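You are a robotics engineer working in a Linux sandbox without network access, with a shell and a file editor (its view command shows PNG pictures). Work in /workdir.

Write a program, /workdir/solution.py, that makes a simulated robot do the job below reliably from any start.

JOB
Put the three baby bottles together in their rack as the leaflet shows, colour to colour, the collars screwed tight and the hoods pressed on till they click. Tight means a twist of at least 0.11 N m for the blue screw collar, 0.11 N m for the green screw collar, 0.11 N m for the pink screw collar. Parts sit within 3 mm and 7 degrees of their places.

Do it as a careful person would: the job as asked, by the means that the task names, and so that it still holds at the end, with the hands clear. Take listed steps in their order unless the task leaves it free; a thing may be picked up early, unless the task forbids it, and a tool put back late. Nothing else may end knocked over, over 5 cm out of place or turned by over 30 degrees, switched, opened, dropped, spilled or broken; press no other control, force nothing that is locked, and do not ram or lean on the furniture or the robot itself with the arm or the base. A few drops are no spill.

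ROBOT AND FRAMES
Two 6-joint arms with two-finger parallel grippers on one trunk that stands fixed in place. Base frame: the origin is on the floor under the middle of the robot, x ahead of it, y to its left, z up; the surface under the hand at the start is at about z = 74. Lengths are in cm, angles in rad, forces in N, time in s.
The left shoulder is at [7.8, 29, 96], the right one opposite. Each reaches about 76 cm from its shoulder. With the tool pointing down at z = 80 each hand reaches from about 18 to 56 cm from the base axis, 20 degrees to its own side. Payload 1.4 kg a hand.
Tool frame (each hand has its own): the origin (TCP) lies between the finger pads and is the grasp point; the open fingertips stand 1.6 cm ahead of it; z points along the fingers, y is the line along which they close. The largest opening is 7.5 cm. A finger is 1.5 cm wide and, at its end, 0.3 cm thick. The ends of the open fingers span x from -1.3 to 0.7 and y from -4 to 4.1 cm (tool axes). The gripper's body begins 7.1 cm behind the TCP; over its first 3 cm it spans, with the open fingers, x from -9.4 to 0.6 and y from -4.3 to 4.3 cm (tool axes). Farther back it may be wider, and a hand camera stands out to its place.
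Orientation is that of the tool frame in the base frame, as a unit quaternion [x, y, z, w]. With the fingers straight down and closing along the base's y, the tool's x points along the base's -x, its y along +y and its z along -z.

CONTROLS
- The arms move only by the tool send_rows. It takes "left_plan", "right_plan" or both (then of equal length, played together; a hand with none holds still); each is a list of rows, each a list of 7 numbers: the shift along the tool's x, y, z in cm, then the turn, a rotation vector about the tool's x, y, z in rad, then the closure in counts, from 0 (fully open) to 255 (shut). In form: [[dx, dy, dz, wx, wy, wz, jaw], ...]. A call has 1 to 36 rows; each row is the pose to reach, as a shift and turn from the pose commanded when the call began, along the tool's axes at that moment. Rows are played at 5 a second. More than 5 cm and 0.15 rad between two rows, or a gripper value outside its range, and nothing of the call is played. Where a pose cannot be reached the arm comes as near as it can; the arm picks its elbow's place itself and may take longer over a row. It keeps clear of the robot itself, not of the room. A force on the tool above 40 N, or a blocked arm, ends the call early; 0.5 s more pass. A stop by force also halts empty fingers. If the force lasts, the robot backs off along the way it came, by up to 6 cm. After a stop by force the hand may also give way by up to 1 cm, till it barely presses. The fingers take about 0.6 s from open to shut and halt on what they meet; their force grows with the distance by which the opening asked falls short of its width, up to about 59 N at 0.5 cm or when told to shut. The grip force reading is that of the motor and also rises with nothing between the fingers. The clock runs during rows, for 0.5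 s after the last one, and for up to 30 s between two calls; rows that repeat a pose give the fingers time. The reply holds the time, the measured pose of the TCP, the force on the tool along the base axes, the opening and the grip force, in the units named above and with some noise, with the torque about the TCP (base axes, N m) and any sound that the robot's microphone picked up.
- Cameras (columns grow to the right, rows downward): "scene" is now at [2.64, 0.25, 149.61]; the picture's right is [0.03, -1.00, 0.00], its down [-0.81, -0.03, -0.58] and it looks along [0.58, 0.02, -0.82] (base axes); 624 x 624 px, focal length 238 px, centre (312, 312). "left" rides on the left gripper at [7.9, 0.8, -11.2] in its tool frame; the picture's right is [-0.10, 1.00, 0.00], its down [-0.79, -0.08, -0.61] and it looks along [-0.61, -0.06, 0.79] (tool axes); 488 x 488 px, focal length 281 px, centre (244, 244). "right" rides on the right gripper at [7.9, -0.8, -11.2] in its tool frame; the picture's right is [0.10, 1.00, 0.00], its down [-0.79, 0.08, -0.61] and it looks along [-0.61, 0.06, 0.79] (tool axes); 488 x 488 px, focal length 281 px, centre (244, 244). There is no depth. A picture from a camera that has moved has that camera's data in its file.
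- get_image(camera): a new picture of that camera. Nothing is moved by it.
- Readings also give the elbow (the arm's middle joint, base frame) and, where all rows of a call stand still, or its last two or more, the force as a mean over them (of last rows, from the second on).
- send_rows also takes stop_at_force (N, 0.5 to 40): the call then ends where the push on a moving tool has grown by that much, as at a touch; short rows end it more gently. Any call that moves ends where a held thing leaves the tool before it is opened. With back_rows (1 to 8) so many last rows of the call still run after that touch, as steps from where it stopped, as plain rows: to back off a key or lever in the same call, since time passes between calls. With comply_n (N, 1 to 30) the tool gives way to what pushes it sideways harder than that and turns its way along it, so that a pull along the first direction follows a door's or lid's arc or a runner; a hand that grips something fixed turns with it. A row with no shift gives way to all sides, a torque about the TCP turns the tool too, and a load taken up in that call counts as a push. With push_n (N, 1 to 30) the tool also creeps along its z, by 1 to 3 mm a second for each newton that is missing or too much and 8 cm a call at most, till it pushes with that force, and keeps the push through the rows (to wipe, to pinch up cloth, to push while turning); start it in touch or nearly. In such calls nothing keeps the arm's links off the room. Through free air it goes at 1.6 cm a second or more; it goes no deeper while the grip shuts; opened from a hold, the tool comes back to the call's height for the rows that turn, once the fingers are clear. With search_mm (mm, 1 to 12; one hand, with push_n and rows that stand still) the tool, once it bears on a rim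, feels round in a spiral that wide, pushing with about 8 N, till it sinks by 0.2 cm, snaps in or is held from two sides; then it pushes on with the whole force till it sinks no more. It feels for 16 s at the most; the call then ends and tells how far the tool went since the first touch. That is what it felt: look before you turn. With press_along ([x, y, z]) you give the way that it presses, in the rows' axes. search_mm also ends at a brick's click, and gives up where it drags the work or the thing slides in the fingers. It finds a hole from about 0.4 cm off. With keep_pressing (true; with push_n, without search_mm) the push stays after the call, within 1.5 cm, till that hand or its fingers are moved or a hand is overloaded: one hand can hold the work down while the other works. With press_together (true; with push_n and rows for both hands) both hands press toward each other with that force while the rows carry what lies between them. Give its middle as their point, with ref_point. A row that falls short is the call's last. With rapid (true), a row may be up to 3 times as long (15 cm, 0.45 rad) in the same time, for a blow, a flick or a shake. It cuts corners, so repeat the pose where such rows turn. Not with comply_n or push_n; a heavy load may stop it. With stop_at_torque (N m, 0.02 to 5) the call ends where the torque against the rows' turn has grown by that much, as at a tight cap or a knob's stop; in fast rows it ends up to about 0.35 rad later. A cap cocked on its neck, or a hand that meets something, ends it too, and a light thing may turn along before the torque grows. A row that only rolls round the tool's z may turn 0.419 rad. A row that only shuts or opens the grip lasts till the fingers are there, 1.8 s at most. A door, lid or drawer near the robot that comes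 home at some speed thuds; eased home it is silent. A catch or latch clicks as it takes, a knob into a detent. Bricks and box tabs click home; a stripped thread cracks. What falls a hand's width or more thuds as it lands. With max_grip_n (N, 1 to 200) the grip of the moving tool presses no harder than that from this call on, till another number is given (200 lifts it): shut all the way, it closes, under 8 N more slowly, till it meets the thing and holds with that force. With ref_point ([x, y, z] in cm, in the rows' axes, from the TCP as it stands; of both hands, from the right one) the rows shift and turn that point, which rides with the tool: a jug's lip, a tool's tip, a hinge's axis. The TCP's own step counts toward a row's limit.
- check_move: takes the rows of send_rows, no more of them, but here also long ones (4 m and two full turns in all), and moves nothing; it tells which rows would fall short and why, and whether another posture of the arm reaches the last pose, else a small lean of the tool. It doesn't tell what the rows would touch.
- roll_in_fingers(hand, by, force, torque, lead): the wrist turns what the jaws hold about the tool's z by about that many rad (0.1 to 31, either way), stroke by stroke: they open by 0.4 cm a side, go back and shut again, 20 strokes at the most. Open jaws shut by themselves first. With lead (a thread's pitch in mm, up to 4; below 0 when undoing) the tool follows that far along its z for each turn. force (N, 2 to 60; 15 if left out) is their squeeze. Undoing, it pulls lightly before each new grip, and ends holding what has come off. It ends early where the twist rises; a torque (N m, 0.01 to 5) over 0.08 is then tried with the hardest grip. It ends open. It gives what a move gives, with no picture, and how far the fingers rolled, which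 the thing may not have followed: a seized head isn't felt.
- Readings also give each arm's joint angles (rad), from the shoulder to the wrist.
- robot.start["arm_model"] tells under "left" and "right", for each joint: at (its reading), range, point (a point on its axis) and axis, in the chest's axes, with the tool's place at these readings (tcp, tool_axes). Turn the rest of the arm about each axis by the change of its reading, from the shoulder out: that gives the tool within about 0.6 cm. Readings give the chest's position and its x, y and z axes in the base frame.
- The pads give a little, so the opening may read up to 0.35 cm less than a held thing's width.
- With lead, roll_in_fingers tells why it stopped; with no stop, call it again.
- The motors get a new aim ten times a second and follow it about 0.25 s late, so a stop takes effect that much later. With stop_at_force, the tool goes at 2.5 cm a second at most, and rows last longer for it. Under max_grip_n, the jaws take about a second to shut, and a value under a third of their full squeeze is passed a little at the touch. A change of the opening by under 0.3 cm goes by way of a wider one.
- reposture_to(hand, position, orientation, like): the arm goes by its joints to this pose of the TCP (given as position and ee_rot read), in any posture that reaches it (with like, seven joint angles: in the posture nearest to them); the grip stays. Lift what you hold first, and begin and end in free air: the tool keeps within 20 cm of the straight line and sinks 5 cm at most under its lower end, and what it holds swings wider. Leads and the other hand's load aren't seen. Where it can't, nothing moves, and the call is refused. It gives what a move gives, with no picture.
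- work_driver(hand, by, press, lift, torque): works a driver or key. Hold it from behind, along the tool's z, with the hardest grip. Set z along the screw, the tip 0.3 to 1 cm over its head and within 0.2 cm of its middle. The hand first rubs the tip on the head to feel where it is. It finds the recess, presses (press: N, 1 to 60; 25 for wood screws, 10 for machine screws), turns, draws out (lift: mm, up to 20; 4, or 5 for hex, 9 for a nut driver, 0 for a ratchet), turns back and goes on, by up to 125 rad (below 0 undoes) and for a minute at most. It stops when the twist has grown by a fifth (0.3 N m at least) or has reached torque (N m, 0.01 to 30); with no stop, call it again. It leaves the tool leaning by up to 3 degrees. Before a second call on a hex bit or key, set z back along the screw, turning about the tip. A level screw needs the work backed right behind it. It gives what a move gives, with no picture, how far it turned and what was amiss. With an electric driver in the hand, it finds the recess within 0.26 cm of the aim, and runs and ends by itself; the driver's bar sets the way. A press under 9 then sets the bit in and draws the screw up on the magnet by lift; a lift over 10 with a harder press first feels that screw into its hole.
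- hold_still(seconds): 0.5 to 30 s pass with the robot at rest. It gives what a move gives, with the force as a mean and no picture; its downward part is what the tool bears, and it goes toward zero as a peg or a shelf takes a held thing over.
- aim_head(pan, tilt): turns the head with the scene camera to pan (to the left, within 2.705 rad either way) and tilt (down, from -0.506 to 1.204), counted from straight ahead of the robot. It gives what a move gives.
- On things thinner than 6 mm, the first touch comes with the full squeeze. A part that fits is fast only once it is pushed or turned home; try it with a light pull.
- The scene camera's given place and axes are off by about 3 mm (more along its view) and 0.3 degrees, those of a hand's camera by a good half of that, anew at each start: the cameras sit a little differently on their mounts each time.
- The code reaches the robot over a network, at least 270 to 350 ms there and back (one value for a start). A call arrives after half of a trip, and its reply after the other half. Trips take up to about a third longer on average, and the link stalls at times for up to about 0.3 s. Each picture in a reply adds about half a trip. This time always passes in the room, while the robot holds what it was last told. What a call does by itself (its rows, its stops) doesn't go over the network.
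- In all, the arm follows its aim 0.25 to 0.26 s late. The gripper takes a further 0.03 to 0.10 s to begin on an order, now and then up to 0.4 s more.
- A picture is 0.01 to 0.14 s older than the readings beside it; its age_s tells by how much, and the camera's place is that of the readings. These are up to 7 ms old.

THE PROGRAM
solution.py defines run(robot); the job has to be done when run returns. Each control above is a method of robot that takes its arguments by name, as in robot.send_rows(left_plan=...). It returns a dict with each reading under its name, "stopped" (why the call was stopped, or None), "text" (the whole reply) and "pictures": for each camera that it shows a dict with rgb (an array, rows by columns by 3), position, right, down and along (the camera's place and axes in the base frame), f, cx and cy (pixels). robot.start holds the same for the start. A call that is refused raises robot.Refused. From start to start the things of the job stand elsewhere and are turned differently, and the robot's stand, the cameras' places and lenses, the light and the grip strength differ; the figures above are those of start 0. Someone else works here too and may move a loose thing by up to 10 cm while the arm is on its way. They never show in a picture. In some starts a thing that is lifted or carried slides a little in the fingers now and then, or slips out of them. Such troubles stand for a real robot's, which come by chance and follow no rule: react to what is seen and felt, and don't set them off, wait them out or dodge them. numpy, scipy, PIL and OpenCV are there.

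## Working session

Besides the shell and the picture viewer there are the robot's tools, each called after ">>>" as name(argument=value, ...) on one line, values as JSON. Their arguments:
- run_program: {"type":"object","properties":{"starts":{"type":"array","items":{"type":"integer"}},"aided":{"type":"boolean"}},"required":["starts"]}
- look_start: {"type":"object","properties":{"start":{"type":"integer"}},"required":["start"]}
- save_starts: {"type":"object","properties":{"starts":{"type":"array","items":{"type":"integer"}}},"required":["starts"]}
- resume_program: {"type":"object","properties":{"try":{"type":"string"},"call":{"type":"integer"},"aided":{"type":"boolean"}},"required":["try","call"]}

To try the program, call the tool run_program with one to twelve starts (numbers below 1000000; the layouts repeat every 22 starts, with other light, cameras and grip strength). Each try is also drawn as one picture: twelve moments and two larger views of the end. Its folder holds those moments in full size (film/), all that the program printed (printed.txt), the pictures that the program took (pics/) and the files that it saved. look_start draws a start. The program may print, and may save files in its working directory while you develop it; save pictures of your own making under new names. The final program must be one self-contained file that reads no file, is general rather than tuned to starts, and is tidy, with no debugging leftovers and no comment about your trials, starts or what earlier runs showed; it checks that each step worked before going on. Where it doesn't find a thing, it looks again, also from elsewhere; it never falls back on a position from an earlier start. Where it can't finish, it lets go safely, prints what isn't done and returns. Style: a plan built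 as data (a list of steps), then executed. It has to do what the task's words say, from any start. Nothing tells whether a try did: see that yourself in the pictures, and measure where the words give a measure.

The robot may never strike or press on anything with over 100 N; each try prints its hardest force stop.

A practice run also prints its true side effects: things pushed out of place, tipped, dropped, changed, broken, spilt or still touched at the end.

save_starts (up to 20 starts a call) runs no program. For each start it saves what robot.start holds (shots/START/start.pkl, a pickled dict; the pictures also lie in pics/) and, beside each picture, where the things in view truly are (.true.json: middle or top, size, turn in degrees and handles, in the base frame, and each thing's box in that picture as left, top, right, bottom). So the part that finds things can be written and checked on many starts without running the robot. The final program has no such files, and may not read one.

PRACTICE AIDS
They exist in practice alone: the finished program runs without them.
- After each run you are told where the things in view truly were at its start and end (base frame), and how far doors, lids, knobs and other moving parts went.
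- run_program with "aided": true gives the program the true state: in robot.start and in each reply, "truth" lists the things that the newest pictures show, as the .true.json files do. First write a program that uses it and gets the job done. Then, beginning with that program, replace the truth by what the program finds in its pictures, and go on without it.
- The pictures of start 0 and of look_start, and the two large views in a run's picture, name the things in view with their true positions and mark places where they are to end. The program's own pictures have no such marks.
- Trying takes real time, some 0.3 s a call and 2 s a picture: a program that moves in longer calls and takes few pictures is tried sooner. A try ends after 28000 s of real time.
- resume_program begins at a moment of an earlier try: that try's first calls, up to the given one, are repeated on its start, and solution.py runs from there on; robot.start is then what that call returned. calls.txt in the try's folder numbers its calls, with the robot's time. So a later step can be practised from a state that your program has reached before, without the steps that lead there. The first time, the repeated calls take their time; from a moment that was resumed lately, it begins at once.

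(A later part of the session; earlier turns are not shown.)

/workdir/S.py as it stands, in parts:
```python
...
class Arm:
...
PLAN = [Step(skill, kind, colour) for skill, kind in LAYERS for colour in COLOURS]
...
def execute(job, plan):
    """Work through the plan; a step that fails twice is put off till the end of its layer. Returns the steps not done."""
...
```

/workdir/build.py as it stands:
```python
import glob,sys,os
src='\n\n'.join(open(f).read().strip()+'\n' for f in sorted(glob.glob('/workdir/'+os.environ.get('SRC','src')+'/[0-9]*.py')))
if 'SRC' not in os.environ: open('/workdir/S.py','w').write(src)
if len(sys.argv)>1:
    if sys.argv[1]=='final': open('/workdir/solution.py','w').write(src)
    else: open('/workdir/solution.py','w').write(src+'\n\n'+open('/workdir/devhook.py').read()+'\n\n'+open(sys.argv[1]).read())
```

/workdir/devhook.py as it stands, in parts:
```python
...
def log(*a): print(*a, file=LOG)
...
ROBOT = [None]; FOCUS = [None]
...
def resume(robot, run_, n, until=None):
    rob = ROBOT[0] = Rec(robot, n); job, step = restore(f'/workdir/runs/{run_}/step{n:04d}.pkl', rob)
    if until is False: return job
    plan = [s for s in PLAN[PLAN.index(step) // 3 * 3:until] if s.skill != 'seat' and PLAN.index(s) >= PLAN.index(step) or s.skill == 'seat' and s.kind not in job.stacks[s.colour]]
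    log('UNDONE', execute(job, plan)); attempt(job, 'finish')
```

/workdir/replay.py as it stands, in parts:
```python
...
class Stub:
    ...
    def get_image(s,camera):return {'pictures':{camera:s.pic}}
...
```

View /workdir/tmp/m.png

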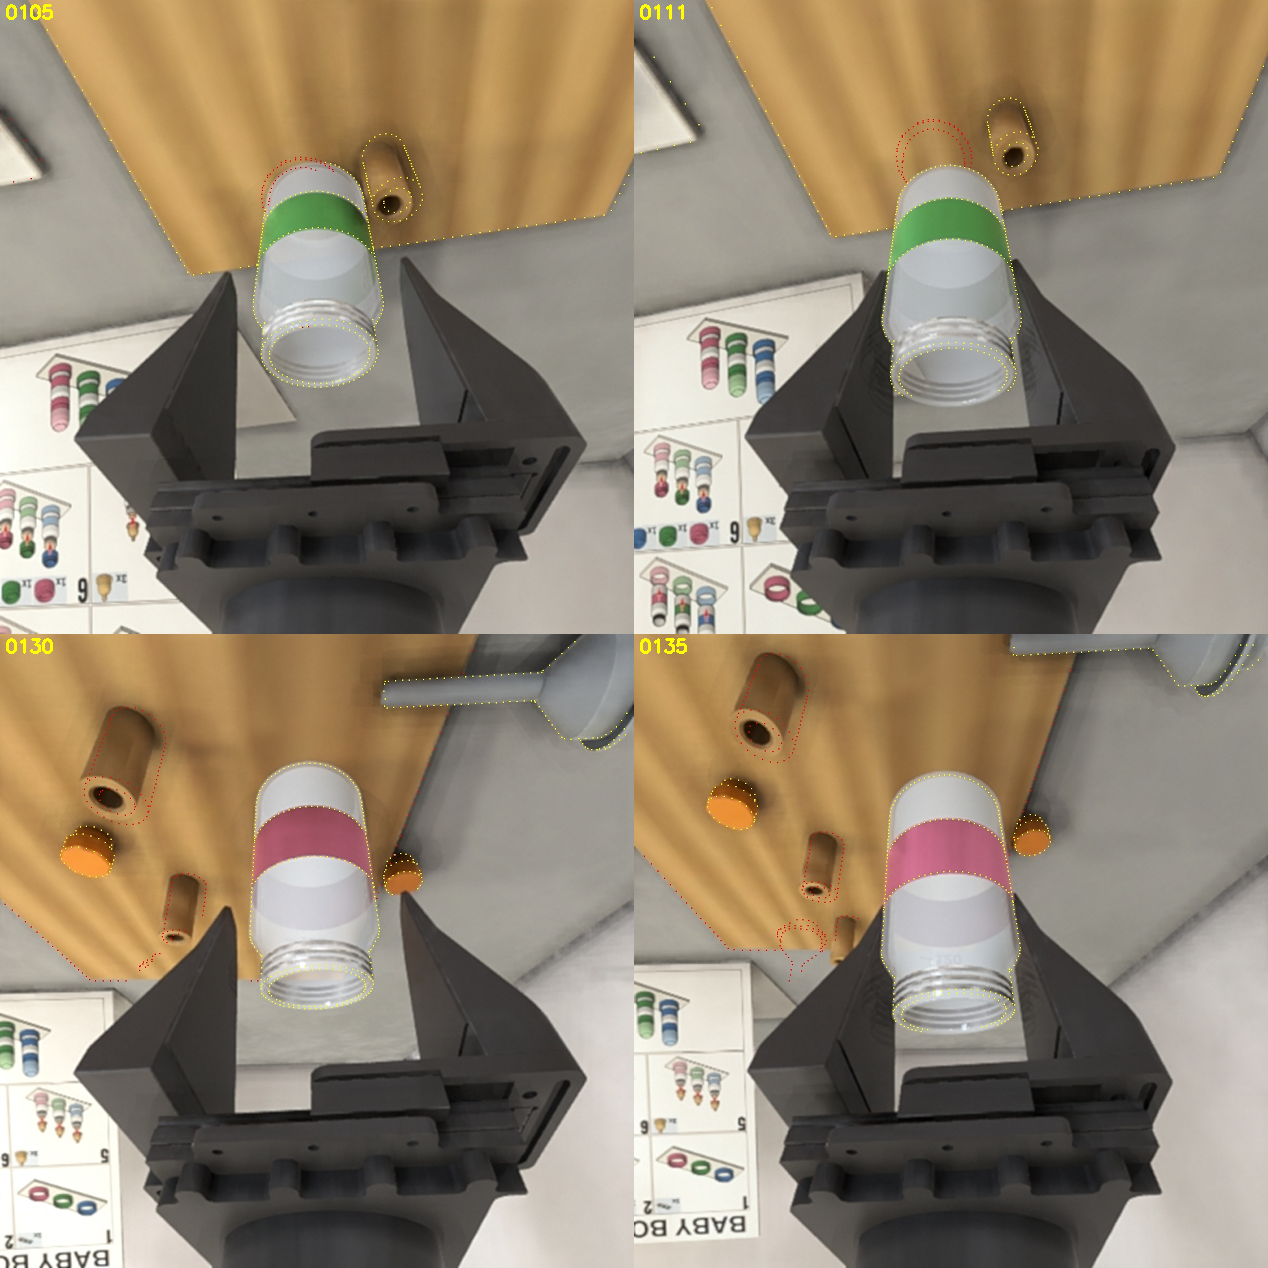

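```bash
cd /workdir && cat > tmp/e_watch.py <<'E'
def run(robot):
    job = resume(robot, '030_start28', 100, False); rob = ROBOT[0]
    rob.aim_head(pan=1.3, tilt=1.1)
    _send = Arm.send; last = [None]
    def send(s, *a, **k):
        _send(s, *a, **k); r = rob.get_image(camera='scene')
        m = ' '.join(f"{t['name'][-5:]}{t['centre']}t{t['tilt']}y{t['yaw']}" for t in r['truth'] if 'tube' in t['name'] or 'board' in t['name'])
        if m != last[0]: log('WATCH', rob.n, rob.t, m)
        last[0] = m
    Arm.send = send
    execute(job, PLAN[1:3])
E
python3 build.py tmp/e_watch.py
```

```text
(no output)
```

>>> resume_program(try="030_start28", call=100, aided=true)

```text
start 28: the program crashed; ended at 184 s after 16 calls; force stops 0; side effects: bb bottle green is still touched; picture: runs/031_start28/film.png
truly, at the start (base frame, cm): blue baby bottle middle [28.9, -0.3, 78.9], turned 140.0 degrees; vent tube middle [21.6, 25.0, 75.7], turned 132.0 degrees; vent insert middle [21.2, 35.5, 74.9], turned 146.0 degrees; bottle teat middle [42.8, -33.1, 77.1], turned 59.0 degrees; green baby bottle middle [49.8, 24.7, 79.7], turned 145.0 degrees; vent tube middle [26.1, 42.1, 75.7], turned -172.0 degrees; vent insert middle [34.8, 24.3, 75.7], turned -77.0 degrees; bottle teat middle [42.9, -40.6, 77.1], turned 152.0 degrees; pink baby bottle middle [32.1, 35.4, 79.7], turned 86.0 degrees; vent tube middle [35.4, 9.7, 75.3], turned -13.0 degrees; bottle teat middle [50.9, -8.1, 76.3], turned 89.0 degrees; blue screw collar middle [68.7, -42.3, 75.3], turned -5.0 degrees; blue teat hood middle [57.5, -32.4, 76.4], turned -46.0 degrees; green screw collar middle [30.9, -31.8, 76.1], turned 23.0 degrees; green teat hood middle [52.1,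 -48.0, 76.4], turned -87.0 degrees; pink screw collar middle [31.2, -10.5, 75.3], turned 105.0 degrees
truly, at the end (base frame, cm): blue baby bottle middle [41.2, 7.1, 79.7], turned 161.0 degrees; vent tube middle [21.6, 25.0, 75.7], turned 132.0 degrees; vent insert middle [21.2, 35.5, 74.9], turned 146.0 degrees; bottle teat middle [42.8, -33.1, 77.1], turned 59.0 degrees; green baby bottle middle [49.8, 24.7, 79.7], turned 145.0 degrees; vent insert middle [34.8, 24.3, 75.7], turned -77.0 degrees; pink baby bottle middle [32.1, 35.4, 79.7], turned 86.0 degrees; vent tube middle [35.4, 9.7, 75.3], turned -13.0 degrees; bottle teat middle [50.9, -8.1, 76.3], turned 89.0 degrees; blue screw collar middle [68.7, -42.3, 75.3], turned -5.0 degrees; blue teat hood middle [57.5, -32.4, 76.4], turned -46.0 degrees; green screw collar middle [30.9, -31.8, 76.1], turned 23.0 degrees; green teat hood middle [52.1, -48.0, 76.4], turned -87.0 degrees; pink screw collar middle [31.2, -10.5, 75.3], turned 105.0 degrees; bottle board middle [38.4, 28.3, 76.4], turned -90.0 degrees; bottle rack middle [41.2, -2.2, 75.4], turned -90.0 degrees
Traceback (most recent call last):
  File "solution.py", line 2130, in run
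    execute(job, PLAN[1:3])
    ~~~~~~~^^^^^^^^^^^^^^^^
  File "solution.py", line 1977, in execute
    elif trouble := attempt(job, *step):
                    ~~~~~~~^^^^^^^^^^^^
  File "solution.py", line 2104, in attempt
    r = _attempt(job, skill, *a)
  File "solution.py", line 1965, in attempt
    getattr(job, skill)(*arguments)
    ~~~~~~~~~~~~~~~~~~~^^^^^^^^^^^^
  File "solution.py", line 1722, in seat
    self.pick(thing, leg)
    ~~~~~~~~~^^^^^^^^^^^^
  File "solution.py", line 2078, in g
    r = f(*a, **k)
  File "solution.py", line 1754, in pick
    arm.close(GRIP)
    ~~~~~~~~~^^^^^^
  File "solution.py", line 2079, in g
    if after: after(r, *a)
              ~~~~~^^^^^^^
  File "solution.py", line 2098, in <lambda>
    wrap(Arm, 'close', after=lambda r, a, f: log(f'  #{a.robot.n} closed', a.width, a.robot.last[a.name + '_grasp_force']))
                                                                                    ~~~~~~~~~~~~^^^^^^^^^^^^^^^^^^^^^^^^^
KeyError: 'left_grasp_force'
```

```bash
cd /workdir && d=$(ls -d runs/031*); grep -E "WATCH|closed|PICK|!!|CRASH" $d/log.txt | cut -c1-260
```

```text
PICK green bottle [50.09 24.31 79.7 ] t0 left lean 12 w5.10 d0 final True fall 0.00 rest [41.47 -2.6  74.8 ] t0
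WATCH 104 169.2  tube[21.6, 25.0, 75.7]t84y132.0  tube[35.4, 9.7, 75.3]t78y-13.0 board[38.4, 28.3, 76.4]t0y-90.0
```

```bash
cd /workdir && sed -i "s/a.robot.last\[a.name + '_grasp_force'\]/a.robot.last.get(a.name + '_grasp_force')/" devhook.py && sed -i 's/pan=1.3, tilt=1.1/pan=1.1, tilt=1.15/' tmp/e_watch.py && python3 build.py tmp/e_watch.py
```

```text
(no output)
```

>>> resume_program(try="030_start28", call=100, aided=true)

```text
start 28: the program ran to its end; ended at 290 s after 114 calls; force stops 0; side effects: bb tube0 on the floor; picture: runs/032_start28/film.png
truly, at the start (base frame, cm): blue baby bottle middle [28.9, -0.3, 78.9], turned 140.0 degrees; vent tube middle [21.6, 25.0, 75.7], turned 132.0 degrees; vent insert middle [21.2, 35.5, 74.9], turned 146.0 degrees; bottle teat middle [42.8, -33.1, 77.1], turned 59.0 degrees; green baby bottle middle [49.8, 24.7, 79.7], turned 145.0 degrees; vent tube middle [26.1, 42.1, 75.7], turned -172.0 degrees; vent insert middle [34.8, 24.3, 75.7], turned -77.0 degrees; bottle teat middle [42.9, -40.6, 77.1], turned 152.0 degrees; pink baby bottle middle [32.1, 35.4, 79.7], turned 86.0 degrees; vent tube middle [35.4, 9.7, 75.3], turned -13.0 degrees; bottle teat middle [50.9, -8.1, 76.3], turned 89.0 degrees; blue screw collar middle [68.7, -42.3, 75.3], turned -5.0 degrees; blue teat hood middle [57.5, -32.4, 76.4], turned -46.0 degrees; green screw collar middle [30.9, -31.8, 76.1], turned 23.0 degrees; green teat hood middle [52.1, -48.0, 76.4], turned -87.0 degrees; pink screw collar middle [31.2, -10.5, 75.3], turned 105.0 degrees
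truly, at the end (base frame, cm): blue baby bottle middle [41.2, 7.1, 79.7], turned 161.0 degrees; bottle teat middle [42.8, -33.1, 77.1], turned 59.0 degrees; green baby bottle middle [41.2, -2.3, 79.7], turned 112.0 degrees; vent tube middle [25.9, 42.0, 75.7], turned -171.0 degrees; bottle teat middle [42.9, -40.6, 77.1], turned 152.0 degrees; pink baby bottle middle [41.2, -11.4, 79.7], turned 30.0 degrees; vent tube middle [35.4, 9.7, 75.3], turned -13.0 degrees; vent insert middle [36.7, 41.5, 74.9], turned 180.0 degrees; bottle teat middle [50.9, -8.1, 76.3], turned 89.0 degrees; blue screw collar middle [68.7, -42.3, 75.3], turned -5.0 degrees; blue teat hood middle [57.5, -32.4, 76.4], turned -46.0 degrees; green screw collar middle [30.9, -31.8, 76.1], turned 23.0 degrees; green teat hood middle [52.1, -48.0, 76.4], turned -87.0 degrees; pink screw collar middle [31.2, -10.5, 75.3], turned 105.0 degrees; pink teat hood middle [24.7, -40.7, 77.2], turned -69.0 degrees; bottle rack middle [41.2, -2.2, 75.4], turned -90.0 degrees
```

```bash
cd /workdir && d=$(ls -d runs/032*); grep -E "WATCH|closed|PICK|!!|CRASH" $d/log.txt | cut -c1-260
```

```text
PICK green bottle [50.09 24.31 79.7 ] t0 left lean 12 w5.10 d0 final True fall 0.00 rest [41.47 -2.6  74.8 ] t0
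WATCH 104 169.0  tube[21.6, 25.0, 75.7]t84y132.0  tube[35.4, 9.7, 75.3]t78y-13.0
  #116 closed 4.97 None
  #117 t=186.4 !!  heard: thud
WATCH 118 186.4  tube[35.4, 9.7, 75.3]t78y-13.0 board[38.4, 28.3, 76.4]t0y-90.0
WATCH 121 192.2  tube[25.9, 42.0, 75.7]t84y-171.0  tube[35.4, 9.7, 75.3]t78y-13.0
PICK pink bottle [32.13 34.91 79.7 ] t0 left lean 24 w5.10 d0 final True fall 0.00 rest [ 41.42 -11.89  74.8 ] t0
  #154 closed 4.89 None
```

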